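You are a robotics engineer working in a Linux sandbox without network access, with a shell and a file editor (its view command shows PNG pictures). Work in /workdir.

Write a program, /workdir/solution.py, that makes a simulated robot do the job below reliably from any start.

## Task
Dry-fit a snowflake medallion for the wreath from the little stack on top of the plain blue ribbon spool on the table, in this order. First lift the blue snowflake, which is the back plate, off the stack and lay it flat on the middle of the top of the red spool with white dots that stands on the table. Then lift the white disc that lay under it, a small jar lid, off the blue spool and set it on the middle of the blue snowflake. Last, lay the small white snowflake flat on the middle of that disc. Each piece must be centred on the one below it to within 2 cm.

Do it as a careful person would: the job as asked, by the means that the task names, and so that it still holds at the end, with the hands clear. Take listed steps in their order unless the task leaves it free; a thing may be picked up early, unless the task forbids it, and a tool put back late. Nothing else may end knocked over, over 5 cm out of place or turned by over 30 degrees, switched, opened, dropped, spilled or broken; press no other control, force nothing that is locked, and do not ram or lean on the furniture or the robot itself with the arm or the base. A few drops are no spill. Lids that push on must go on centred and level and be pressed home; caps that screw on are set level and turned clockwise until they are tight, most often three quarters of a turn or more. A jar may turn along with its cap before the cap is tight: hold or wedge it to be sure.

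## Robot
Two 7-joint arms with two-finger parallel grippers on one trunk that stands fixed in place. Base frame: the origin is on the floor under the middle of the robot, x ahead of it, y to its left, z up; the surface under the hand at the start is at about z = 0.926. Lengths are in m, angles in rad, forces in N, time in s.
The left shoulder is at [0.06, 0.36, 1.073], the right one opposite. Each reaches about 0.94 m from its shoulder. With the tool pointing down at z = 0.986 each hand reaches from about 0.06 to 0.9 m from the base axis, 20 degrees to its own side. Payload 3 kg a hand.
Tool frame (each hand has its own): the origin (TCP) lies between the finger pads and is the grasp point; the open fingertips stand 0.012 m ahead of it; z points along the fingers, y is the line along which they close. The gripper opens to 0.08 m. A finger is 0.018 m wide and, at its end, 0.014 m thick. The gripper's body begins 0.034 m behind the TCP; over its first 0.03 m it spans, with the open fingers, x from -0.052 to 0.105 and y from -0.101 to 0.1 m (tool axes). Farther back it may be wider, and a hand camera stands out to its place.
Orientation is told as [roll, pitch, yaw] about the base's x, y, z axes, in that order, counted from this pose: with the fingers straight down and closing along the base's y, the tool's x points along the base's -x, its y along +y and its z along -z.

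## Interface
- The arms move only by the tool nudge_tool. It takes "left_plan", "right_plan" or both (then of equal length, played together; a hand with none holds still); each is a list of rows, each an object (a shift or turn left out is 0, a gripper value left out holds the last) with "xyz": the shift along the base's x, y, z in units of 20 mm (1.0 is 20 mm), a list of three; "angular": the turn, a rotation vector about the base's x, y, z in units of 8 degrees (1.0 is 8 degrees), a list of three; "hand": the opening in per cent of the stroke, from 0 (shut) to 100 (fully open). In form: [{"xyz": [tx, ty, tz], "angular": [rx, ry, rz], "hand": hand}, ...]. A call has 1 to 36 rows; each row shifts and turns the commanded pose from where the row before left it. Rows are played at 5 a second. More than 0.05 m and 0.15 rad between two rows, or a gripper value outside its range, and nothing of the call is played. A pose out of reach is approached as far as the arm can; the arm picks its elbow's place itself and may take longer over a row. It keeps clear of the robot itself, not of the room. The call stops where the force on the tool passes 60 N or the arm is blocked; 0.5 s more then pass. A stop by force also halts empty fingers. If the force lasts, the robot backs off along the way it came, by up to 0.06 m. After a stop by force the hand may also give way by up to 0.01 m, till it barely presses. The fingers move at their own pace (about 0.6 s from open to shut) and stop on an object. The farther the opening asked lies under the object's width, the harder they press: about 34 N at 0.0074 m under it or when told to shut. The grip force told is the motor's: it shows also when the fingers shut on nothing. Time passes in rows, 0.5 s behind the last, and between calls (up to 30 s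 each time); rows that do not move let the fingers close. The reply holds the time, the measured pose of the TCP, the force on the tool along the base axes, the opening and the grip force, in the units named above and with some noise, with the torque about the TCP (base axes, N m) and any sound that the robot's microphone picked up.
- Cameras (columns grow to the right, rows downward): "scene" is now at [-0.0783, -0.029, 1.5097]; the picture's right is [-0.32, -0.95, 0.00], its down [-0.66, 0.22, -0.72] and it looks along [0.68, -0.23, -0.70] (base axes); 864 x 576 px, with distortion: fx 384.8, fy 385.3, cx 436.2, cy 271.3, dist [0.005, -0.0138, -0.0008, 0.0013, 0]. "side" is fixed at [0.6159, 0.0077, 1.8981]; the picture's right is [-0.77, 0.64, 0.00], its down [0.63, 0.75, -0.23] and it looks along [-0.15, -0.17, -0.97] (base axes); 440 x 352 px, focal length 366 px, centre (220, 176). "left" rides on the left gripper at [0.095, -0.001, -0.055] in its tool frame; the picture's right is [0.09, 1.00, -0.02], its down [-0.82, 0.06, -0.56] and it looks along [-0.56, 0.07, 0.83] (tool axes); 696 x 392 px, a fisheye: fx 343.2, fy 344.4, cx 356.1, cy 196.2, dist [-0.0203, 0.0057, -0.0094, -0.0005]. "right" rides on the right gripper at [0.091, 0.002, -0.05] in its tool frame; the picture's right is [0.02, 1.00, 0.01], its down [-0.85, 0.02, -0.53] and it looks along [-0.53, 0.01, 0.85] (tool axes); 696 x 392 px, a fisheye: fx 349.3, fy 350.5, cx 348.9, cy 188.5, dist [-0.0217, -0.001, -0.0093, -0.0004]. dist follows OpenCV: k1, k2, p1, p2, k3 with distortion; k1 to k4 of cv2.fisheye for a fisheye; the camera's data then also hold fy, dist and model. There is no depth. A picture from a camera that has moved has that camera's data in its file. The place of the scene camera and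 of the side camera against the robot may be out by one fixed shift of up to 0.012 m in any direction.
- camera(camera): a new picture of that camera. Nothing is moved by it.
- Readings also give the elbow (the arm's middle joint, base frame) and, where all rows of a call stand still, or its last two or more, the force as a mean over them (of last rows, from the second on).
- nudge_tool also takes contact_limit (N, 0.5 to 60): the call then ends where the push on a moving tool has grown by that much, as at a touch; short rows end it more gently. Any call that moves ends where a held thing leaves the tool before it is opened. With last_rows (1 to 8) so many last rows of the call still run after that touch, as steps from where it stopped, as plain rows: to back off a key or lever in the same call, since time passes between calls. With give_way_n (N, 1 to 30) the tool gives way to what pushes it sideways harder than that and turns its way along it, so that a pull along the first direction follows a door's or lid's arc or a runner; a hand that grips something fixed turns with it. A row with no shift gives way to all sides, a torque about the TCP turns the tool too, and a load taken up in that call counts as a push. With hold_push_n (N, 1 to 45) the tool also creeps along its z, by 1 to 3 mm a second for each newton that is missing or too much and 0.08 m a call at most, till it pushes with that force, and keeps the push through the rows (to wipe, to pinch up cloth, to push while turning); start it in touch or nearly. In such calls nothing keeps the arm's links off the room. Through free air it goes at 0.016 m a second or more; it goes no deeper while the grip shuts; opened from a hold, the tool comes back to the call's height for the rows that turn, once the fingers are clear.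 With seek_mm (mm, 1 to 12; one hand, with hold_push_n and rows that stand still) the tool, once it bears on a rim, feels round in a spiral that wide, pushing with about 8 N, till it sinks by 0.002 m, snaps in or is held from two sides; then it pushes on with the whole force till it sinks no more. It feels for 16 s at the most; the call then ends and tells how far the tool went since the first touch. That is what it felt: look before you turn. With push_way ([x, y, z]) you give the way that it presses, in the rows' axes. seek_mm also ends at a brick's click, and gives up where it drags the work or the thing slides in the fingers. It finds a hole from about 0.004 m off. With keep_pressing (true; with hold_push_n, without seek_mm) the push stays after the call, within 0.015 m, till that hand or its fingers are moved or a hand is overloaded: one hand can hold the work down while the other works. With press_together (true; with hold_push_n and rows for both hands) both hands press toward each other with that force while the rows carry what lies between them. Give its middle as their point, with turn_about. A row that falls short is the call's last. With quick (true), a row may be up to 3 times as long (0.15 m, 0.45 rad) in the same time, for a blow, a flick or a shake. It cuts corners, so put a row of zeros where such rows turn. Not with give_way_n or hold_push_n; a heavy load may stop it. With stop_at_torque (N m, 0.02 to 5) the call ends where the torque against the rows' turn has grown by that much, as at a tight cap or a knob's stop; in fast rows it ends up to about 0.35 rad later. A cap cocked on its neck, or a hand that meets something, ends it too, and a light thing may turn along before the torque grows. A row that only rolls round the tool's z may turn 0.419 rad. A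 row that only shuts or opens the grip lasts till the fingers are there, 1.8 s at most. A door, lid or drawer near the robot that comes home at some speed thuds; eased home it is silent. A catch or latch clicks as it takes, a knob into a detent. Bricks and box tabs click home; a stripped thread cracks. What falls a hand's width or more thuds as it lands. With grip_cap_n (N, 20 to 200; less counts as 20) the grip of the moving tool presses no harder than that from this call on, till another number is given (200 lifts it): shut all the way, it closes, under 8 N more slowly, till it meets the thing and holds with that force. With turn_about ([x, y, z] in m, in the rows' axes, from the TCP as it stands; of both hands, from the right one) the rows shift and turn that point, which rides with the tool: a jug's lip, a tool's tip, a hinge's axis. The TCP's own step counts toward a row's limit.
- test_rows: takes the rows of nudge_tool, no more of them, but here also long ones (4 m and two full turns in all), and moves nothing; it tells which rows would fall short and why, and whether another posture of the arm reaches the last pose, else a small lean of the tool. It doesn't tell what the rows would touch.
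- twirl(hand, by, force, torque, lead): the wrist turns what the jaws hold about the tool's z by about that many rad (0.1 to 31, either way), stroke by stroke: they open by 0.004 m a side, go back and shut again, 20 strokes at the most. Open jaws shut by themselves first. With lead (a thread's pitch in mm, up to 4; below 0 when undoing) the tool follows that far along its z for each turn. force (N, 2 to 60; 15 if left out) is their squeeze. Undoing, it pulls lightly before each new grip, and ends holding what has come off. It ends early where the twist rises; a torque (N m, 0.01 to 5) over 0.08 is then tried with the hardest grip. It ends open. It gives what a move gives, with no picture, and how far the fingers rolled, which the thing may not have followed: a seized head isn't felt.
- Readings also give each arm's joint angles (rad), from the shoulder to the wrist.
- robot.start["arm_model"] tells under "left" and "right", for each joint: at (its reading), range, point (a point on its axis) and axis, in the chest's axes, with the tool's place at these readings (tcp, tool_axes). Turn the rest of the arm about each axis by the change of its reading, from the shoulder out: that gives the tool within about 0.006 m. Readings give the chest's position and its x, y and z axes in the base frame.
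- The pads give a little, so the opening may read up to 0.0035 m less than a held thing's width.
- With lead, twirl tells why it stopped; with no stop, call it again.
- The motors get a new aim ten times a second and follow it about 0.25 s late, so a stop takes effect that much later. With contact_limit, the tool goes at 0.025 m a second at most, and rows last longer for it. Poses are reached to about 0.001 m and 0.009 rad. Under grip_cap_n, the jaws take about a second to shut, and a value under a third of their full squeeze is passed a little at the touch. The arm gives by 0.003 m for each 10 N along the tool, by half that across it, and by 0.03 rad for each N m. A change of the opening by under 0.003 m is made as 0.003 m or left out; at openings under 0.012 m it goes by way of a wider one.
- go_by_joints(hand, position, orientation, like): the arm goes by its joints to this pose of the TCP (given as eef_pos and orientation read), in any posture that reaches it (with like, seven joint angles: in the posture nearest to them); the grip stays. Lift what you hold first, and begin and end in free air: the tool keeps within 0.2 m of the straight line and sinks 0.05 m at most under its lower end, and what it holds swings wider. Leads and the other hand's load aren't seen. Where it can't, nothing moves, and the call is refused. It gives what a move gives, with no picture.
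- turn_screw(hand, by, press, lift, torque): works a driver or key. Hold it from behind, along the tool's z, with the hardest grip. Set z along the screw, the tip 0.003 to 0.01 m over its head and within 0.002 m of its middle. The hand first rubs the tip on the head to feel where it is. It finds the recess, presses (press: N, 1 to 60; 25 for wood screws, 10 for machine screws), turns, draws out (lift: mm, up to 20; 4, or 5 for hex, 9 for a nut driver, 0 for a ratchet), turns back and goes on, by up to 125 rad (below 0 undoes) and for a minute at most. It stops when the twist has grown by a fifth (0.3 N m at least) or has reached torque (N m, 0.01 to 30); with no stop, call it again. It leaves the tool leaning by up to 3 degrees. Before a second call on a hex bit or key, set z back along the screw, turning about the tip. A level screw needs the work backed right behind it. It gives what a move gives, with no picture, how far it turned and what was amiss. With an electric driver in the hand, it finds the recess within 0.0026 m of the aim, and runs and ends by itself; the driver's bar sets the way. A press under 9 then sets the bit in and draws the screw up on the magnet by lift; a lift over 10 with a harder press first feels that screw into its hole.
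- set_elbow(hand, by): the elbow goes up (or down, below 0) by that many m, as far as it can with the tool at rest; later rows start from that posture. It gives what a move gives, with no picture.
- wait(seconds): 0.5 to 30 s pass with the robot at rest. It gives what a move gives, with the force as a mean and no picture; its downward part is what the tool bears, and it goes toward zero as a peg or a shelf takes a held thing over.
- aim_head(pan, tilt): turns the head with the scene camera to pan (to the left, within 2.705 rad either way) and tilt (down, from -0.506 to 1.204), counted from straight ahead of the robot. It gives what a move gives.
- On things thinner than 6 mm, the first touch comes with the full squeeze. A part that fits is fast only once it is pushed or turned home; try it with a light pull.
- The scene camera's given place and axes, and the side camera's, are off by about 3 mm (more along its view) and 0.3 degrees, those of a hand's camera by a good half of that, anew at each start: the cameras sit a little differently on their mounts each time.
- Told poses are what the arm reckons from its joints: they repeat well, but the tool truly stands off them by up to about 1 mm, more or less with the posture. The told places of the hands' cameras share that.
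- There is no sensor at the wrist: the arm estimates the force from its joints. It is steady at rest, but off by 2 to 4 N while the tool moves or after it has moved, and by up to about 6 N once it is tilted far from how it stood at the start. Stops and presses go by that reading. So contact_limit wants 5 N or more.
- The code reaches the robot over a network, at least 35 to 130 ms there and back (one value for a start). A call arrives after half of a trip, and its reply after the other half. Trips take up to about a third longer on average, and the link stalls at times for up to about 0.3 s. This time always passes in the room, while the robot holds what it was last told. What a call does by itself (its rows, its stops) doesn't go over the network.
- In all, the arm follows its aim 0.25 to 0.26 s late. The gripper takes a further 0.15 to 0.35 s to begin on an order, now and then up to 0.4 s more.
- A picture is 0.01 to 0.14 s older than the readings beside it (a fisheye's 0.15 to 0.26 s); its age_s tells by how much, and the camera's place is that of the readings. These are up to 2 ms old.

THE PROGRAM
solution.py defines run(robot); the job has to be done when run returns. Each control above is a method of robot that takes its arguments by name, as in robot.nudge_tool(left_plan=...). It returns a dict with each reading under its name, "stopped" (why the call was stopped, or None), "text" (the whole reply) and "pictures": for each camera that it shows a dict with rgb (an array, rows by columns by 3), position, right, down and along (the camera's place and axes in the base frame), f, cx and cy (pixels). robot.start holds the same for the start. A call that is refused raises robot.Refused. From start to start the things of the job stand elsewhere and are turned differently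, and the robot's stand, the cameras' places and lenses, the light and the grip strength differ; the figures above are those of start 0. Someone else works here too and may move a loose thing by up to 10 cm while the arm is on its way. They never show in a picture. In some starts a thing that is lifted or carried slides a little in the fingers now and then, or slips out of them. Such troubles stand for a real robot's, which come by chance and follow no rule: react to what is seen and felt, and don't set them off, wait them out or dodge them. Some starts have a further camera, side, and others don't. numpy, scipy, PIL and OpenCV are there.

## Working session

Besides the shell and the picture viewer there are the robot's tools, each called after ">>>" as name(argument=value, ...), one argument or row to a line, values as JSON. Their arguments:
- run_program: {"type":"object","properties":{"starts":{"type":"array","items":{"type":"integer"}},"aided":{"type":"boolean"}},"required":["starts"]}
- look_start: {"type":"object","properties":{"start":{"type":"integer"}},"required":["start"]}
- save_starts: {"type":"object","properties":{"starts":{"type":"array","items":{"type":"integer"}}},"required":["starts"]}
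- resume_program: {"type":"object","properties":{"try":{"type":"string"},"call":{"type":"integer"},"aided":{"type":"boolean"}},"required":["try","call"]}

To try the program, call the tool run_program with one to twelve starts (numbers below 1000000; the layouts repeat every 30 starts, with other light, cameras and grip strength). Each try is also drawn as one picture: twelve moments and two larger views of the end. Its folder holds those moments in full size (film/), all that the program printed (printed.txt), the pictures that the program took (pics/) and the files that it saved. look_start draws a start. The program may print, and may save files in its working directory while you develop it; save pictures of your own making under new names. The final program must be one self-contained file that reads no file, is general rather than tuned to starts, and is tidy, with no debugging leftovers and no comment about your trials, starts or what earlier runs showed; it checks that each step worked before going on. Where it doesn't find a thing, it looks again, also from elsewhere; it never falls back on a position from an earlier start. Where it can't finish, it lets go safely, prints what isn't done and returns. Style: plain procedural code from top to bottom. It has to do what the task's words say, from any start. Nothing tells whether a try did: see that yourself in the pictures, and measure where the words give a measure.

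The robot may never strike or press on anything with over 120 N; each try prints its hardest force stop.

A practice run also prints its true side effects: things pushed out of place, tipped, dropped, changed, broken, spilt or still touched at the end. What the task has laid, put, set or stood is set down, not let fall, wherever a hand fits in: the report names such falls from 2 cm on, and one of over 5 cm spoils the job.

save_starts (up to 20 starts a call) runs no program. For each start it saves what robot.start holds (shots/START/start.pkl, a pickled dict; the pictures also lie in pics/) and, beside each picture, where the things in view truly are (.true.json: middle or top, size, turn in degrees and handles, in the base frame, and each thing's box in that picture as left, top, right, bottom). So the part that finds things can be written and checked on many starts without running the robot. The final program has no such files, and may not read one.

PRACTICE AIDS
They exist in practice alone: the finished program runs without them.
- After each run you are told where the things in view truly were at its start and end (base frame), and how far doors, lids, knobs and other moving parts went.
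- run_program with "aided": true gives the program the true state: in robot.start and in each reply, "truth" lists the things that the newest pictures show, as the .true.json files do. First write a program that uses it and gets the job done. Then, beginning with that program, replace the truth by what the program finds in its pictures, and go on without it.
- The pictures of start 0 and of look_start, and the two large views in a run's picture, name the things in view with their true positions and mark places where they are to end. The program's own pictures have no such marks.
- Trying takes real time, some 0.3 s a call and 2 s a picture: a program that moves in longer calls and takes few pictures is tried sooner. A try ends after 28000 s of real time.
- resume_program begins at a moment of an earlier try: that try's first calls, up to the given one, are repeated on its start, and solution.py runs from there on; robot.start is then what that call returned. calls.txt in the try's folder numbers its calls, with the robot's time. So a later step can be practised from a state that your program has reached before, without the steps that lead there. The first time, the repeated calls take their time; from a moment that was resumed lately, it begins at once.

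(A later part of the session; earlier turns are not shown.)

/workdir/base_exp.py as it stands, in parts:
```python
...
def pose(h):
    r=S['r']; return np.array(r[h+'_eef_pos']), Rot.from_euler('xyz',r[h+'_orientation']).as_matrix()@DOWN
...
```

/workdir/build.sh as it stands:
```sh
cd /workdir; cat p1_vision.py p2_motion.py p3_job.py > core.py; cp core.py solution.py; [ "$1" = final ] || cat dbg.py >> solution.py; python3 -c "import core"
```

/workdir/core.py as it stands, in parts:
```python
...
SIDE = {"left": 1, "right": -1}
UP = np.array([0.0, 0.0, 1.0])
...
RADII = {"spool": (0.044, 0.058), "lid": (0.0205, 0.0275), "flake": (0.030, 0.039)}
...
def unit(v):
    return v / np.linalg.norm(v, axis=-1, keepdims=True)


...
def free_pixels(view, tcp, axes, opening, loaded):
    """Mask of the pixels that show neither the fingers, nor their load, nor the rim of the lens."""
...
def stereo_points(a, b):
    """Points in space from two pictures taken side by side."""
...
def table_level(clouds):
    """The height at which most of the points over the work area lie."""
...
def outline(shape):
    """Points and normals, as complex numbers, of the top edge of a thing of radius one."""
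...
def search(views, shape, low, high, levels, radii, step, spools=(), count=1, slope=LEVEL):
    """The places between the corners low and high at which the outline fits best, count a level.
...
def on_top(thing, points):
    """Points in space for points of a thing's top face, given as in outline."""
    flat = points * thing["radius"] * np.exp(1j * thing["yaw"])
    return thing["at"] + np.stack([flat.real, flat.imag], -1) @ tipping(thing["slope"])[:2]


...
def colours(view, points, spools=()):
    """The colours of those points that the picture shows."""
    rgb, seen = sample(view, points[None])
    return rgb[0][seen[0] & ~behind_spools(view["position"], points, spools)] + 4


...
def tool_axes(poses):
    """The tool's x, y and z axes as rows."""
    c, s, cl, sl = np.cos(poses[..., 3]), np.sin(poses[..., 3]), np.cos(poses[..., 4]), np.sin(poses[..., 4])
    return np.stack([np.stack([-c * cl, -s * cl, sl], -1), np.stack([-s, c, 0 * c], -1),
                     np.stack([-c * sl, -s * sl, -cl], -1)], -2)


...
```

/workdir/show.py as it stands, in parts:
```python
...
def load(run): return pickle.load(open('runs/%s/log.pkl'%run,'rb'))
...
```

>>> run_program(
  starts=[220,221,222,223,224,225,226,227,228,229],
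)

```text
start 220: the program ran to its end; ended at 215 s after 117 calls; force stops 0; side effects: none; picture: runs/044_start220/film.png
truly, at the start (base frame, m): blue snowflake ornament middle [0.638, -0.068, 0.812], turned -104.0 degrees; spare dotted ribbon spool middle [0.635, -0.276, 0.831], turned -143.0 degrees; white jar lid middle [0.632, -0.06, 0.805], turned -94.0 degrees; white snowflake ornament middle [0.348, -0.065, 0.799], turned -174.0 degrees; spare plain ribbon spool middle [0.637, 0.01, 0.831], turned -94.0 degrees; cutting mat middle [0.848, 0.091, 0.798], turned -94.0 degrees; zip tie middle [0.866, 0.001, 0.825]; zip tie head end middle [0.874, 0.006, 0.817]; zip tie middle [0.867, -0.044, 0.825]; zip tie middle [0.898, 0.017, 0.825]; wire clip middle [0.771, 0.361, 0.811], turned -108.0 degrees; wire clip jaw middle [0.764, 0.361, 0.807], turned to -0.0 degrees (shut 0.0, open 30.0); zip tie middle [0.902, -0.028, 0.825]; zip tie middle [0.931, 0.035, 0.825]; red hat mesh square middle [0.655, -0.455, 0.823], its own corners [[0.533, -0.411, 0.857], [0.532, -0.487, 0.871], [0.778, -0.495, 0.873], [0.779, -0.414, 0.857]], 54% lying open; zip tie middle [0.932, -0.009, 0.825]
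truly, at the end (base frame, m): blue snowflake ornament middle [0.635, -0.277, 0.865], turned -115.0 degrees; spare dotted ribbon spool middle [0.635, -0.276, 0.831], turned -143.0 degrees; white jar lid middle [0.635, -0.276, 0.872], turned -85.0 degrees; white snowflake ornament middle [0.634, -0.278, 0.88], turned -174.0 degrees
truly, parts that move: wire clip jaw turns from 0 (shut) to 30 (open) degrees: -0 at the start, -0 to -0 on the way, -0 at the end
The medallion is stacked.

start 221: the program ran to its end; ended at 212 s after 114 calls; force stops 0; side effects: none; picture: runs/044_start221/film.png
truly, at the start (base frame, m): blue snowflake ornament middle [0.653, 0.118, 0.864], turned -85.0 degrees; spare dotted ribbon spool middle [0.638, -0.02, 0.857], turned -101.0 degrees; white jar lid middle [0.654, 0.114, 0.83], turned -84.0 degrees; white snowflake ornament middle [0.545, -0.107, 0.825], turned 26.0 degrees; spare plain ribbon spool middle [0.647, 0.185, 0.857], turned -84.0 degrees; red hat mesh square middle [0.741, -0.281, 0.849], its own corners [[0.611, -0.257, 0.883], [0.622, -0.333, 0.898], [0.871, -0.301, 0.9], [0.859, -0.219, 0.884]], 54% lying open; wire clip middle [0.725, 0.561, 0.837], turned -98.0 degrees; wire clip jaw middle [0.718, 0.559, 0.832], turned to -0.0 degrees (shut 0.0, open 30.0); glue bottle middle [0.475, -0.317, 0.906], turned -25.0 degrees; wire clip middle [0.717, 0.579, 0.83], turned 78.0 degrees; wire clip jaw middle [0.725, 0.581, 0.83], turned to -0.0 degrees (shut 0.0, open 30.0); cutting mat middle [0.847, 0.3, 0.824], turned -84.0 degrees; left mouse button middle [0.669, 0.625, 0.846], slid to -0.0 (shut 0.0, open 0.001); scroll wheel middle [0.662, 0.637, 0.843], turned to 0.0 degrees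 (shut 0.0, open 360.0); wire clip middle [0.737, 0.599, 0.83], turned 81.0 degrees; wire clip middle [0.757, 0.589, 0.83], turned 73.0 degrees
truly, at the end (base frame, m): blue snowflake ornament middle [0.638, -0.02, 0.892], turned -95.0 degrees; spare dotted ribbon spool middle [0.638, -0.02, 0.857], turned -101.0 degrees; white jar lid middle [0.638, -0.02, 0.899], turned -84.0 degrees; white snowflake ornament middle [0.639, -0.019, 0.907], turned 26.0 degrees; glue bottle middle [0.475, -0.317, 0.906], turned -25.0 degrees
truly, parts that move: wire clip jaw turns from 0 (shut) to 30 (open) degrees: -0 at the start, -0 to -0 on the way, -0 at the end; wire clip jaw turns from 0 (shut) to 30 (open) degrees: -0 at the start, -0 to -0 on the way, -0 at the end; left mouse button slides from 0 (shut) to 1 (open) mm: -0 at the start, -0 to -0 on the way, -0 at the end; scroll wheel turns from 0 (shut) to 360 (open) degrees: 0 at the start, 0 to 0 on the way, 0 at the end
The medallion is stacked.

start 222: the program ran to its end; ended at 203 s after 116 calls; force stops 0; side effects: none; picture: runs/044_start222/film.png
truly, at the start (base frame, m): blue snowflake ornament middle [0.692, 0.091, 0.823], turned -94.0 degrees; spare dotted ribbon spool middle [0.671, 0.012, 0.841], turned -16.0 degrees; white jar lid middle [0.689, 0.1, 0.815], turned -85.0 degrees; white snowflake ornament middle [0.426, -0.125, 0.809], turned 126.0 degrees; glue bottle middle [0.534, 0.204, 0.89], turned -32.0 degrees; funnel middle [0.549, -0.304, 0.865], turned -28.0 degrees; spare plain ribbon spool middle [0.683, 0.169, 0.841], turned -85.0 degrees; red hat mesh square middle [0.768, -0.288, 0.833], its own corners [[0.641, -0.262, 0.867], [0.651, -0.336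, 0.881], [0.895, -0.31, 0.883], [0.884, -0.229, 0.868]], 54% lying open; wire clip jaw middle [0.758, 0.534, 0.817], turned to -0.0 degrees (shut 0.0, open 30.0); wire clip middle [0.765, 0.536, 0.821], turned -100.0 degrees
truly, at the end (base frame, m): blue snowflake ornament middle [0.67, 0.011, 0.875], turned -94.0 degrees; spare dotted ribbon spool middle [0.671, 0.012, 0.841], turned -16.0 degrees; white jar lid middle [0.671, 0.012, 0.883], turned -85.0 degrees; white snowflake ornament middle [0.67, 0.011, 0.89], turned 126.0 degrees
truly, parts that move: wire clip jaw turns from 0 (shut) to 30 (open) degrees: -0 at the start, -0 to -0 on the way, -0 at the end; left mouse button slides from 0 (shut) to 1 (open) mm: -0 at the start, -0 to -0 on the way, -0 at the end; scroll wheel turns from 0 (shut) to 360 (open) degrees: 0 at the start, 0 to 0 on the way, 0 at the end; right mouse button slides from 0 (shut) to 1 (open) mm: -0 at the start, -0 to -0 on the way, -0 at the end
The medallion is stacked.

start 223: the program ran to its end; ended at 614 s after 358 calls; force stops 0; side effects: none; picture: runs/044_start223/film.png
truly, at the start (base frame, m): blue snowflake ornament middle [0.7, 0.145, 0.918], turned -90.0 degrees; spare dotted ribbon spool middle [0.788, -0.11, 0.871], turned 54.0 degrees; white jar lid middle [0.7, 0.145, 0.91], turned -90.0 degrees; white snowflake ornament middle [0.55, -0.059, 0.839], turned 174.0 degrees; red mesh roll middle [0.558, 0.275, 0.968], turned 58.0 degrees; red hat mesh square middle [0.749, -0.331, 0.863], its own corners [[0.621, -0.294, 0.897], [0.625, -0.371, 0.912], [0.877, -0.364, 0.914], [0.873, -0.281, 0.898]], 54% lying open; mesh petal middle [0.934, -0.034, 0.862], its own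 corners [[0.936, 0.042, 0.857], [0.923, -0.106, 0.867], [0.933, -0.107, 0.872], [0.943, 0.041, 0.858]], 61% lying open; spare plain ribbon spool middle [0.7, 0.145, 0.871], turned -90.0 degrees; mesh petal middle [0.963, -0.08, 0.865], its own corners [[0.953, -0.02, 0.867], [0.96, -0.154, 0.866], [0.974, -0.153, 0.872], [0.966, -0.02, 0.874]], 62% lying open; mesh square middle [0.789, -0.5, 0.863], its own corners [[0.658, -0.472, 0.897], [0.667, -0.549, 0.912], [0.919, -0.524, 0.914], [0.909, -0.441, 0.898]], 54% lying open; mesh petal middle [1.002, -0.125, 0.853], its own corners [[0.978, -0.063, 0.859], [1.015, -0.204, 0.854], [1.028, -0.201, 0.857], [0.991, -0.06, 0.862]], 66% lying open; mesh petal middle [1.014, -0.081, 0.868], its own corners [[0.992, -0.009, 0.868], [1.025, -0.171, 0.877], [1.038, -0.168, 0.878], [1.005, -0.007, 0.871]], 69% lying open; mesh petal middle [1.022, -0.026, 0.879], its own corners [[0.99, 0.04, 0.869], [1.046, -0.111, 0.894], [1.058, -0.106, 0.892], [1.002, 0.044, 0.872]], 67% lying open; zip tie middle [0.94, 0.105, 0.865]
truly, at the end (base frame, m): blue snowflake ornament middle [0.571, -0.027, 0.839], turned -109.0 degrees; spare dotted ribbon spool middle [0.789, -0.11, 0.871], turned 54.0 degrees; white jar lid middle [0.702, 0.144, 0.91], turned -90.0 degrees; white snowflake ornament middle [0.536, -0.072, 0.839], turned -169.0 degrees; red mesh roll middle [0.558, 0.275, 0.968], turned 58.0 degrees
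Trying again: the fingers didn't close on the blue snowflake
Trying again: the fingers didn't close on the blue snowflake
Trying again: the fingers didn't close on the blue snowflake
Not done: blue snowflake, lid, white snowflake not in place.

start 224: the program ran to its end; ended at 201 s after 111 calls; force stops 0; side effects: none; picture: runs/044_start224/film.png
truly, at the start (base frame, m): blue snowflake ornament middle [0.719, 0.11, 0.916], turned -91.0 degrees; spare dotted ribbon spool middle [0.73, -0.027, 0.87], turned 7.0 degrees; white jar lid middle [0.719, 0.11, 0.908], turned -91.0 degrees; white snowflake ornament middle [0.468, 0.008, 0.837], turned 116.0 degrees; red hat mesh square middle [0.763, -0.368, 0.861], its own corners [[0.635, -0.329, 0.896], [0.638, -0.407, 0.911], [0.891, -0.402, 0.913], [0.888, -0.318, 0.897]], 54% lying open; spare plain ribbon spool middle [0.719, 0.11, 0.87], turned -91.0 degrees
truly, at the end (base frame, m): blue snowflake ornament middle [0.73, -0.027, 0.905], turned -90.0 degrees; spare dotted ribbon spool middle [0.73, -0.027, 0.87], turned 7.0 degrees; white jar lid middle [0.727, -0.027, 0.912], turned -90.0 degrees; white snowflake ornament middle [0.726, -0.026, 0.92], turned 116.0 degrees
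The medallion is stacked.

start 225: the program ran to its end; ended at 210 s after 115 calls; force stops 0; side effects: none; picture: runs/044_start225/film.png
truly, at the start (base frame, m): blue snowflake ornament middle [0.669, 0.047, 0.81], turned -86.0 degrees; spare dotted ribbon spool middle [0.666, -0.152, 0.83], turned -138.0 degrees; white jar lid middle [0.694, 0.049, 0.804], turned -87.0 degrees; white snowflake ornament middle [0.541, -0.176, 0.798], turned -94.0 degrees; spare plain ribbon spool middle [0.69, 0.119, 0.83], turned -87.0 degrees; red hat mesh square middle [0.759, -0.338, 0.822], its own corners [[0.634, -0.308, 0.855], [0.641, -0.382, 0.869], [0.884, -0.364, 0.872], [0.877, -0.284, 0.856]], 54% lying open; wire clip jaw middle [0.778, 0.479, 0.806], turned to -0.0 degrees (shut 0.0, open 30.0); wire clip middle [0.785, 0.48, 0.81], turned -101.0 degrees; cutting mat middle [0.891, 0.222, 0.797], turned -87.0 degrees; wire clip middle [0.778, 0.498, 0.803], turned 75.0 degrees; left mouse button middle [0.734, 0.545, 0.82], slid to -0.0 (shut 0.0, open 0.001); wire clip jaw middle [0.786, 0.5, 0.803], turned to -0.0 degrees (shut 0.0, open 30.0); zip tie middle [0.917, 0.135, 0.824]; scroll wheel middle [0.727, 0.557, 0.817], turned to 0.0 degrees (shut 0.0, open 360.0); right mouse button middle [0.73, 0.571, 0.82], slid to -0.0 (shut 0.0, open 0.001); wire clip middle [0.798, 0.517, 0.803], turned 78.0 degrees
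truly, at the end (base frame, m): blue snowflake ornament middle [0.667, -0.153, 0.864], turned 8.0 degrees; spare dotted ribbon spool middle [0.666, -0.152, 0.83], turned -138.0 degrees; white jar lid middle [0.666, -0.152, 0.871], turned 142.0 degrees; white snowflake ornament middle [0.667, -0.153, 0.878], turned -94.0 degrees
truly, parts that move: wire clip jaw turns from 0 (shut) to 30 (open) degrees: -0 at the start, -0 to -0 on the way, -0 at the end; left mouse button slides from 0 (shut) to 1 (open) mm: -0 at the start, -0 to -0 on the way, -0 at the end; wire clip jaw turns from 0 (shut) to 30 (open) degrees: -0 at the start, -0 to -0 on the way, -0 at the end; scroll wheel turns from 0 (shut) to 360 (open) degrees: 0 at the start, 0 to 0 on the way, 0 at the end; right mouse button slides from 0 (shut) to 1 (open) mm: -0 at the start, -0 to -0 on the way, -0 at the end; wire clip jaw turns from 0 (shut) to 30 (open) degrees: -0 at the start, -0 to -0 on the way, -0 at the end
The medallion is stacked.

start 226: the program ran to its end; ended at 207 s after 111 calls; force stops 0; side effects: none; picture: runs/044_start226/film.png
truly, at the start (base frame, m): blue snowflake ornament middle [0.659, 0.1, 1.05], turned -86.0 degrees; spare dotted ribbon spool middle [0.675, -0.059, 0.997], turned -74.0 degrees; white jar lid middle [0.659, 0.1, 1.041], turned -86.0 degrees; white snowflake ornament middle [0.365, -0.107, 0.959], turned -88.0 degrees; spare plain ribbon spool middle [0.659, 0.1, 0.997], turned -86.0 degrees; wire clip jaw middle [0.75, 0.514, 0.97], turned to -0.0 degrees (shut 0.0, open 30.0); wire clip middle [0.759, 0.516, 0.971], turned -99.0 degrees; red hat mesh square middle [0.751, -0.421, 0.986], its own corners [[0.607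, -0.39, 1.024], [0.617, -0.475, 1.04], [0.895, -0.447, 1.043], [0.884, -0.355, 1.025]], 54% lying open; left mouse button middle [0.697, 0.59, 0.984], slid to -0.0 (shut 0.0, open 0.001); wire clip middle [0.748, 0.537, 0.965], turned 77.0 degrees
truly, at the end (base frame, m): blue snowflake ornament middle [0.676, -0.058, 1.036], turned -85.0 degrees; spare dotted ribbon spool middle [0.675, -0.059, 0.997], turned -74.0 degrees; white jar lid middle [0.677, -0.057, 1.045], turned -85.0 degrees; white snowflake ornament middle [0.677, -0.058, 1.054], turned -88.0 degrees
truly, parts that move: wire clip jaw turns from 0 (shut) to 30 (open) degrees: -0 at the start, -0 to -0 on the way, -0 at the end; left mouse button slides from 0 (shut) to 1 (open) mm: -0 at the start, -0 to -0 on the way, -0 at the end; scroll wheel turns from 0 (shut) to 360 (open) degrees: 0 at the start, 0 to 0 on the way, 0 at the end; right mouse button slides from 0 (shut) to 1 (open) mm: -0 at the start, -0 to -0 on the way, -0 at the end
The medallion is stacked.

start 227: the program ran to its end; ended at 251 s after 135 calls; force stops 0; side effects: none; picture: runs/044_start227/film.png
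truly, at the start (base frame, m): blue snowflake ornament middle [0.688, 0.087, 0.919], turned -95.0 degrees; spare dotted ribbon spool middle [0.677, -0.085, 0.872], turned -112.0 degrees; white jar lid middle [0.688, 0.087, 0.912], turned -95.0 degrees; white snowflake ornament middle [0.497, -0.094, 0.839], turned 64.0 degrees; white mesh roll middle [0.543, 0.201, 0.964], turned 143.0 degrees; red hat mesh square middle [0.695, -0.389, 0.863], its own corners [[0.571, -0.341, 0.897], [0.568, -0.418, 0.912], [0.818, -0.433, 0.914], [0.822, -0.35, 0.898]], 54% lying open; mesh square middle [0.719, -0.559, 0.863], its own corners [[0.592, -0.52, 0.897], [0.594, -0.596, 0.912], [0.845, -0.594, 0.914], [0.842, -0.511, 0.898]], 54% lying open; mesh petal middle [0.904, -0.111, 0.862], its own corners [[0.912, -0.036, 0.858], [0.887, -0.181, 0.867], [0.896, -0.183, 0.872], [0.919, -0.037, 0.858]], 61% lying open; mesh petal middle [0.928, -0.159, 0.865], its own corners [[0.923, -0.099, 0.868], [0.919, -0.232, 0.866], [0.932, -0.232, 0.872], [0.936, -0.1, 0.874]], 62% lying open; spare plain ribbon spool middle [0.688, 0.087, 0.872], turned -95.0 degrees; mesh petal middle [0.963, -0.206, 0.853], its own corners [[0.945, -0.143, 0.859], [0.969, -0.286, 0.855], [0.982, -0.284, 0.857], [0.958, -0.141, 0.862]], 66% lying open; mesh petal middle [0.979, -0.164, 0.868], its own corners [[0.963, -0.092, 0.868], [0.982, -0.254, 0.877], [0.995, -0.253, 0.878], [0.977, -0.09, 0.871]], 69% lying open; red mesh roll middle [1.01, -0.467, 0.964], turned -89.0 degrees; mesh petal middle [0.991, -0.111, 0.879], its own corners [[0.966, -0.043, 0.87], [1.008, -0.197, 0.894], [1.02, -0.193, 0.892], [0.978, -0.04, 0.872]], 68% lying open
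truly, at the end (base frame, m): blue snowflake ornament middle [0.676, -0.085, 0.908], turned -145.0 degrees; spare dotted ribbon spool middle [0.677, -0.085, 0.872], turned -112.0 degrees; white jar lid middle [0.676, -0.086, 0.916], turned -16.0 degrees; white snowflake ornament middle [0.676, -0.087, 0.923], turned 34.0 degrees
Trying again: the white snowflake slipped out of the fingers
The medallion is stacked.

start 228: the program ran to its end; ended at 205 s after 117 calls; force stops 0; side effects: none; picture: runs/044_start228/film.png
truly, at the start (base frame, m): blue snowflake ornament middle [0.73, 0.034, 0.83], turned -84.0 degrees; spare dotted ribbon spool middle [0.701, -0.031, 0.849], turned -83.0 degrees; white jar lid middle [0.729, 0.047, 0.822], turned -85.0 degrees; white snowflake ornament middle [0.516, 0.007, 0.817], turned 156.0 degrees; spare plain ribbon spool middle [0.723, 0.117, 0.849], turned -85.0 degrees; wire clip middle [0.806, 0.49, 0.829], turned -99.0 degrees; wire clip jaw middle [0.799, 0.488, 0.824], turned to -0.0 degrees (shut 0.0, open 30.0); cutting mat middle [0.924, 0.229, 0.816], turned -85.0 degrees; red hat mesh square middle [0.81, -0.348, 0.841], its own corners [[0.68, -0.322, 0.875], [0.69, -0.398, 0.889], [0.939, -0.371, 0.892], [0.928, -0.288, 0.876]], 54% lying open; wire clip middle [0.799, 0.508, 0.822], turned 78.0 degrees; wire clip jaw middle [0.807, 0.51, 0.822], turned to -0.0 degrees (shut 0.0, open 30.0); zip tie middle [0.955, 0.141, 0.843]; left mouse button middle [0.752, 0.555, 0.839], slid to -0.0 (shut 0.0, open 0.001); scroll wheel middle [0.745, 0.567, 0.837], turned to 0.0 degrees (shut 0.0, open 360.0); wire clip middle [0.818, 0.528, 0.822], turned 80.0 degrees; right mouse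 button middle [0.747, 0.581, 0.839], slid to -0.0 (shut 0.0, open 0.001)
truly, at the end (base frame, m): blue snowflake ornament middle [0.7, -0.031, 0.883], turned -88.0 degrees; spare dotted ribbon spool middle [0.701, -0.031, 0.849], turned -83.0 degrees; white jar lid middle [0.701, -0.031, 0.891], turned -86.0 degrees; white snowflake ornament middle [0.7, -0.029, 0.899], turned 156.0 degrees
truly, parts that move: wire clip jaw turns from 0 (shut) to 30 (open) degrees: -0 at the start, -0 to -0 on the way, -0 at the end; wire clip jaw turns from 0 (shut) to 30 (open) degrees: -0 at the start, -0 to -0 on the way, -0 at the end; left mouse button slides from 0 (shut) to 1 (open) mm: -0 at the start, -0 to -0 on the way, -0 at the end; scroll wheel turns from 0 (shut) to 360 (open) degrees: 0 at the start, 0 to 0 on the way, 0 at the end; right mouse button slides from 0 (shut) to 1 (open) mm: -0 at the start, -0 to -0 on the way, -0 at the end
The medallion is stacked.

start 229: the program ran to its end; ended at 208 s after 111 calls; force stops 0; side effects: none; picture: runs/044_start229/film.png
truly, at the start (base frame, m): blue snowflake ornament middle [0.704, 0.051, 1.035], turned -91.0 degrees; spare dotted ribbon spool middle [0.696, -0.262, 0.982], turned -30.0 degrees; white jar lid middle [0.704, 0.051, 1.026], turned -91.0 degrees; white snowflake ornament middle [0.421, 0.0, 0.944], turned 168.0 degrees; glue bottle middle [0.539, 0.193, 1.038], turned 161.0 degrees; red hat mesh square middle [0.749, -0.475, 0.971], its own corners [[0.608, -0.431, 1.009], [0.611, -0.518, 1.025], [0.89, -0.514, 1.028], [0.886, -0.421, 1.01]], 54% lying open; spare plain ribbon spool middle [0.704, 0.051, 0.982], turned -91.0 degrees; wire clip jaw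 middle [0.83, 0.455, 0.953], turned to -0.0 degrees (shut 0.0, open 30.0); wire clip middle [0.838, 0.457, 0.957], turned -103.0 degrees; left mouse button middle [0.784, 0.535, 0.97], slid to -0.0 (shut 0.0, open 0.001); scroll wheel middle [0.778, 0.549, 0.967], turned to 0.0 degrees (shut 0.0, open 360.0); wire clip middle [0.831, 0.478, 0.95], turned 72.0 degrees; wire clip jaw middle [0.84, 0.479, 0.95], turned to -0.0 degrees (shut 0.0, open 30.0); right mouse button middle [0.782, 0.564, 0.97], slid to -0.0 (shut 0.0, open 0.001)
truly, at the end (base frame, m): blue snowflake ornament middle [0.695, -0.263, 1.021], turned -91.0 degrees; spare dotted ribbon spool middle [0.696, -0.262, 0.982], turned -30.0 degrees; white jar lid middle [0.694, -0.264, 1.03], turned -89.0 degrees; white snowflake ornament middle [0.695, -0.264, 1.039], turned 168.0 degrees
truly, parts that move: wire clip jaw turns from 0 (shut) to 30 (open) degrees: -0 at the start, -0 to -0 on the way, -0 at the end; left mouse button slides from 0 (shut) to 1 (open) mm: -0 at the start, -0 to -0 on the way, -0 at the end; scroll wheel turns from 0 (shut) to 360 (open) degrees: 0 at the start, 0 to 0 on the way, 0 at the end; wire clip jaw turns from 0 (shut) to 30 (open) degrees: -0 at the start, -0 to -0 on the way, -0 at the end; right mouse button slides from 0 (shut) to 1 (open) mm: -0 at the start, -0 to -0 on the way, -0 at the end
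The medallion is stacked.
```

View /workdir/runs/044_start223/film.png

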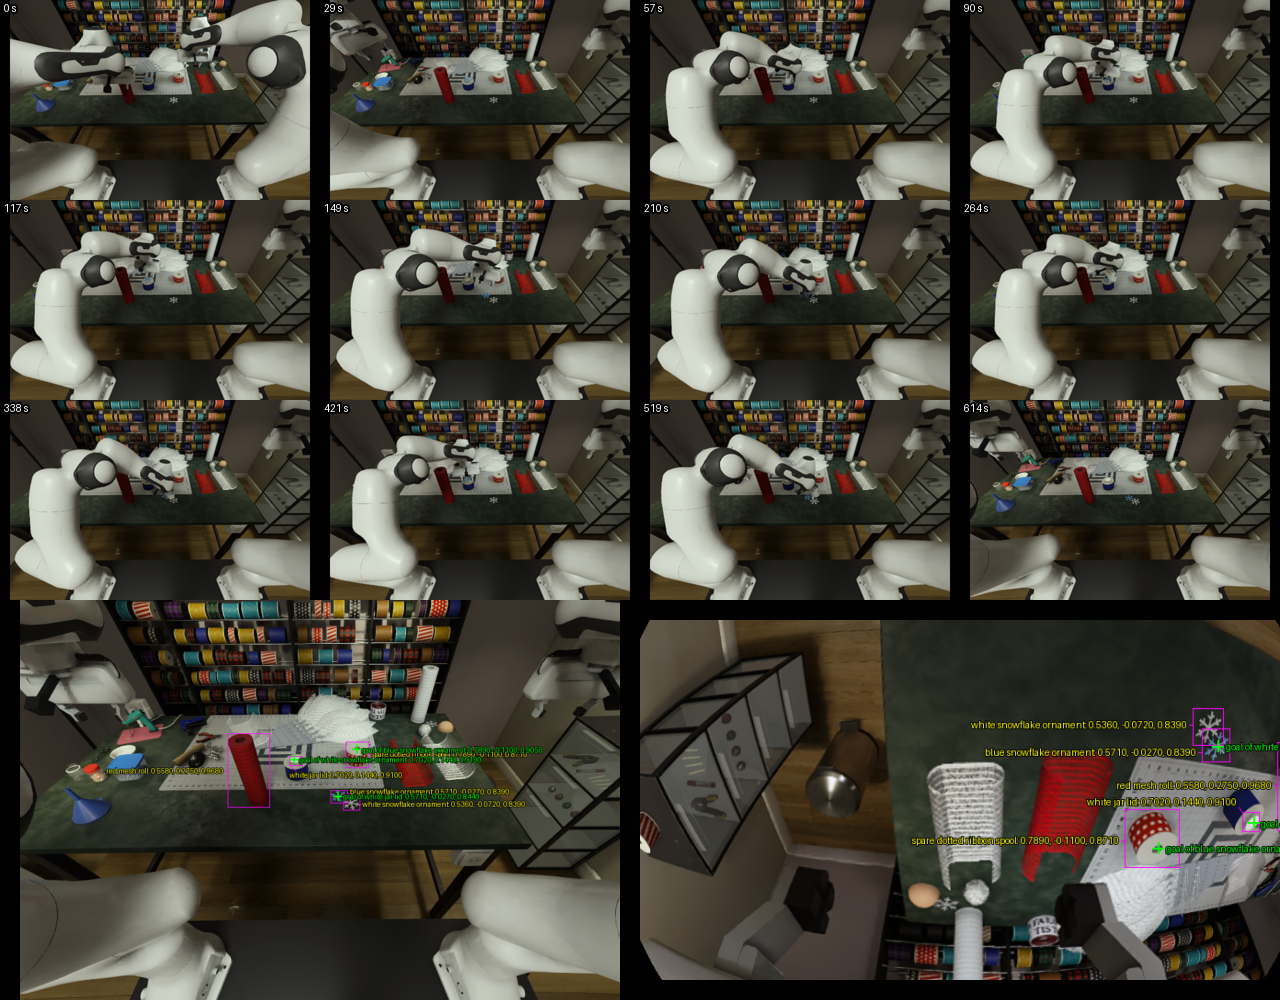

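```bash
cd /workdir; ls runs/044_start223 runs/044_start223/pics | head -30; cut -c1-110 runs/044_start223/calls.txt | sed -n 40,110p; bash build.sh
```

```text
runs/044_start223:
calls.txt
film
film.png
pics
printed.txt
solution.py

runs/044_start223/pics:
000_left.json
000_left.png
000_right.json
000_right.png
000_scene.json
000_scene.png
000_side.json
000_side.png
004_left.json
004_left.png
005_right.json
005_right.png
007_left.json
007_left.png
008_right.json
008_right.png
010_left.json
010_left.png
011_right.json
011_right.png
013_left.json
40 53.5 s nudge_tool
41 56.8 s nudge_tool
42 58.8 s nudge_tool
43 60.1 s nudge_tool
44 64.1 s nudge_tool
45 64.2 s camera
46 65.8 s nudge_tool
47 65.8 s camera
48 67.2 s nudge_tool
49 67.2 s camera
50 69.0 s nudge_tool
51 70.8 s nudge_tool
52 72.5 s nudge_tool
53 72.6 s camera
54 74.8 s nudge_tool
55 74.8 s camera
56 82.2 s nudge_tool
57 82.2 s camera
58 86.2 s nudge_tool
59 89.8 s nudge_tool
60 91.7 s nudge_tool
61 92.9 s nudge_tool
62 96.9 s nudge_tool
63 96.9 s camera
64 98.7 s nudge_tool
65 98.8 s camera
66 100.1 s nudge_tool
67 100.2 s camera
68 102.0 s nudge_tool
69 103.7 s nudge_tool
70 107.1 s nudge_tool
71 107.2 s camera
72 109.1 s nudge_tool
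73 109.2 s camera
74 116.7 s nudge_tool
75 116.8 s camera
76 121.0 s nudge_tool
77 123.8 s nudge_tool
78 125.4 s nudge_tool
79 128.0 s nudge_tool
80 129.9 s nudge_tool
81 131.1 s nudge_tool
82 133.9 s nudge_tool
83 141.3 s nudge_tool
84 143.0 s nudge_tool
85 143.1 s camera
86 144.5 s nudge_tool
87 144.5 s camera
88 147.5 s nudge_tool
89 149.2 s nudge_tool
90 155.9 s nudge_tool
91 157.1 s nudge_tool
92 161.4 s nudge_tool
93 161.4 s camera
94 161.5 s camera
95 163.1 s nudge_tool
96 163.1 s camera
97 163.2 s camera
98 164.7 s nudge_tool
99 164.8 s camera
100 164.8 s camera
101 166.4 s nudge_tool
102 166.5 s camera
103 166.5 s camera
104 168.1 s nudge_tool
105 168.2 s camera
106 168.2 s camera
107 169.8 s nudge_tool
108 169.8 s camera
109 169.9 s camera
110 171.2 s nudge_tool
```

```bash
cd /workdir && cat runs/044_start223/pics/004_left.json; echo; cat > sweepload.py <<'E'
import glob,json,numpy as np,cv2,core,re
from core import *
def load_view(p):
    d=json.load(open(p[:-4]+'.json')); v={k:(np.array(x) if isinstance(x,list) else x) for k,x in d.items()}
    v['rgb']=cv2.imread(p)[...,::-1].copy(); return v
def load_sweep(run):
    views={}
    for hand,side in SIDE.items():
        ps=[p for p in sorted(glob.glob(run+'/pics/*_%s.png'%hand)) if '/000_' not in p][:9]
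        vs=[]
        for stop,p in enumerate(ps):
            v=load_view(p); pose=np.array([0.5, side*0.29+0.06*(stop-4),0,side*1.3,0.45]); A=tool_axes(pose)
            pose[2]=v['position'][2]-(np.array([0.093,0,-0.053])@A)[2]
            v['free']=free_pixels(v,pose[:3],A,0.08,None); v['hand']=hand; vs.append(v)
        pixels=np.vstack([v["rgb"][v["free"]>0][::20] for v in vs])+4.0; dk=pixels.min(1)
        for v in vs: v['white']=np.median(pixels[dk>=np.percentile(dk,85)],0)
        views[hand]=vs
    return views
def spool_votes(views,thing):
    out=[]
    for view in views:
        rim = on_top(thing, 0.95 * outline("spool")[0][::3])
        rim = rim[(unit(view["position"] - rim) * unit(rim - thing["at"])).sum(-1) > 0.12]
        points = np.vstack([rim - UP * thing["radius"] * depth for depth in (0.5, 0.7, 0.9, 1.1)])
        rgb = colours(view, points, ()) if len(points) else []
        if len(rgb)<20: out.append((np.nan,)*3); continue
        red, green, blue = np.log(rgb / view["white"]).T
        r=((red - green > 0.6) & (red - blue > 0.6)).mean(); b=((blue - red > 0.4) & (blue - green > 0.25)).mean()
        top=colours(view,on_top(thing,0.88*outline("spool")[0][::3]))
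        red, green, blue = np.log(top / view["white"]).T
        pale=((np.abs(blue - red) < 0.4) & (np.abs(green - red) < 0.4) & (green > -1.2)).mean() if len(top) else np.nan
        out.append((r,b,pale))
    return np.array(out)
def rims_of(views):
    clouds=[stereo_points(a,b) for h in SIDE for a,b in zip(views[h],views[h][1:])]
    table=table_level(clouds); ev=views['left']+views['right']
    return search(ev,"spool",(0.3,-0.5),(0.92,0.45),table+np.arange(0.052,0.09,0.006),np.arange(*RADII["spool"],0.002),0.0025,count=4)
if __name__=='__main__':
    import sys
    np.set_printoptions(precision=2,linewidth=200,suppress=True)
    views=load_sweep(sys.argv[1]); ev=views['left']+views['right']
    for r in rims_of(views)[:5]:
        print(r['at'],round(r['score'],2)); print(spool_votes(ev,r).T)
E
python3 sweepload.py runs/044_start223
```

```text
{"position": [0.4883, -0.0001, 1.3227], "right": [-0.974, 0.2242, -0.0342], "down": [0.2202, 0.9708, 0.0952], "along": [0.0544, 0.0853, -0.9949], "f": 356.6, "cx": 335.5, "cy": 193.9, "fy": 357.9, "dist": [-0.0079, 0.0026, -0.0097, 0.0011], "model": "fisheye", "age_s": 0.195}
[0.7  0.14 0.9 ] 0.69
[[0.   0.   0.   0.   0.   0.09 0.9  0.57 0.    nan  nan  nan  nan  nan  nan 0.   0.   0.  ]
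 [0.85 0.89 0.89 1.   1.   0.84 0.06 0.43 1.    nan  nan  nan  nan  nan  nan 0.85 0.92 0.92]
 [1.   1.   1.   1.   1.   0.98 0.75 0.7   nan  nan  nan  nan  nan  nan  nan 1.   1.   1.  ]]
[0.7  0.14 0.91] 0.68
[[0.   0.   0.   0.   0.   0.08 0.9  0.56 0.    nan  nan  nan  nan  nan  nan 0.   0.   0.  ]
 [0.92 0.92 0.9  0.99 0.95 0.8  0.05 0.4  1.    nan  nan  nan  nan  nan  nan 0.93 0.96 0.93]
 [1.   1.   1.   1.   1.   1.   0.78 0.74  nan  nan  nan  nan  nan  nan  nan 1.   1.   1.  ]]
[ 0.79 -0.11  0.9 ] 0.63
[[0.65 0.7  0.73 0.71 0.68  nan  nan  nan  nan  nan 0.67 0.69 0.71 0.73 0.72 0.71 0.7  0.67]
 [0.   0.   0.   0.   0.    nan  nan  nan  nan  nan 0.   0.   0.   0.   0.   0.   0.   0.  ]
 [1.   1.   1.   1.   1.    nan  nan  nan  nan  nan 1.   1.   1.   1.   1.   1.   1.   1.  ]]
[ 0.79 -0.11  0.91] 0.63
[[0.59 0.63 0.65 0.64 0.69  nan  nan  nan  nan  nan 0.81 0.73 0.71 0.72 0.72 0.72 0.72 0.67]
 [0.   0.   0.   0.   0.    nan  nan  nan  nan  nan 0.   0.   0.   0.   0.   0.   0.   0.  ]
 [1.   1.   1.   1.   1.    nan  nan  nan  nan  nan 1.   1.   1.   1.   1.   1.   1.   1.  ]]
[0.7  0.15 0.91] 0.58
[[0.   0.   0.   0.   0.   0.05 0.9  0.56 0.    nan  nan  nan  nan  nan  nan 0.   0.   0.  ]
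 [0.91 0.91 0.95 0.97 0.99 0.89 0.04 0.38 0.97  nan  nan  nan  nan  nan  nan 0.76 0.72 0.65]
 [1.   1.   1.   1.   1.   1.   0.78 0.74  nan  nan  nan  nan  nan  nan  nan 1.   1.   1.  ]]
```

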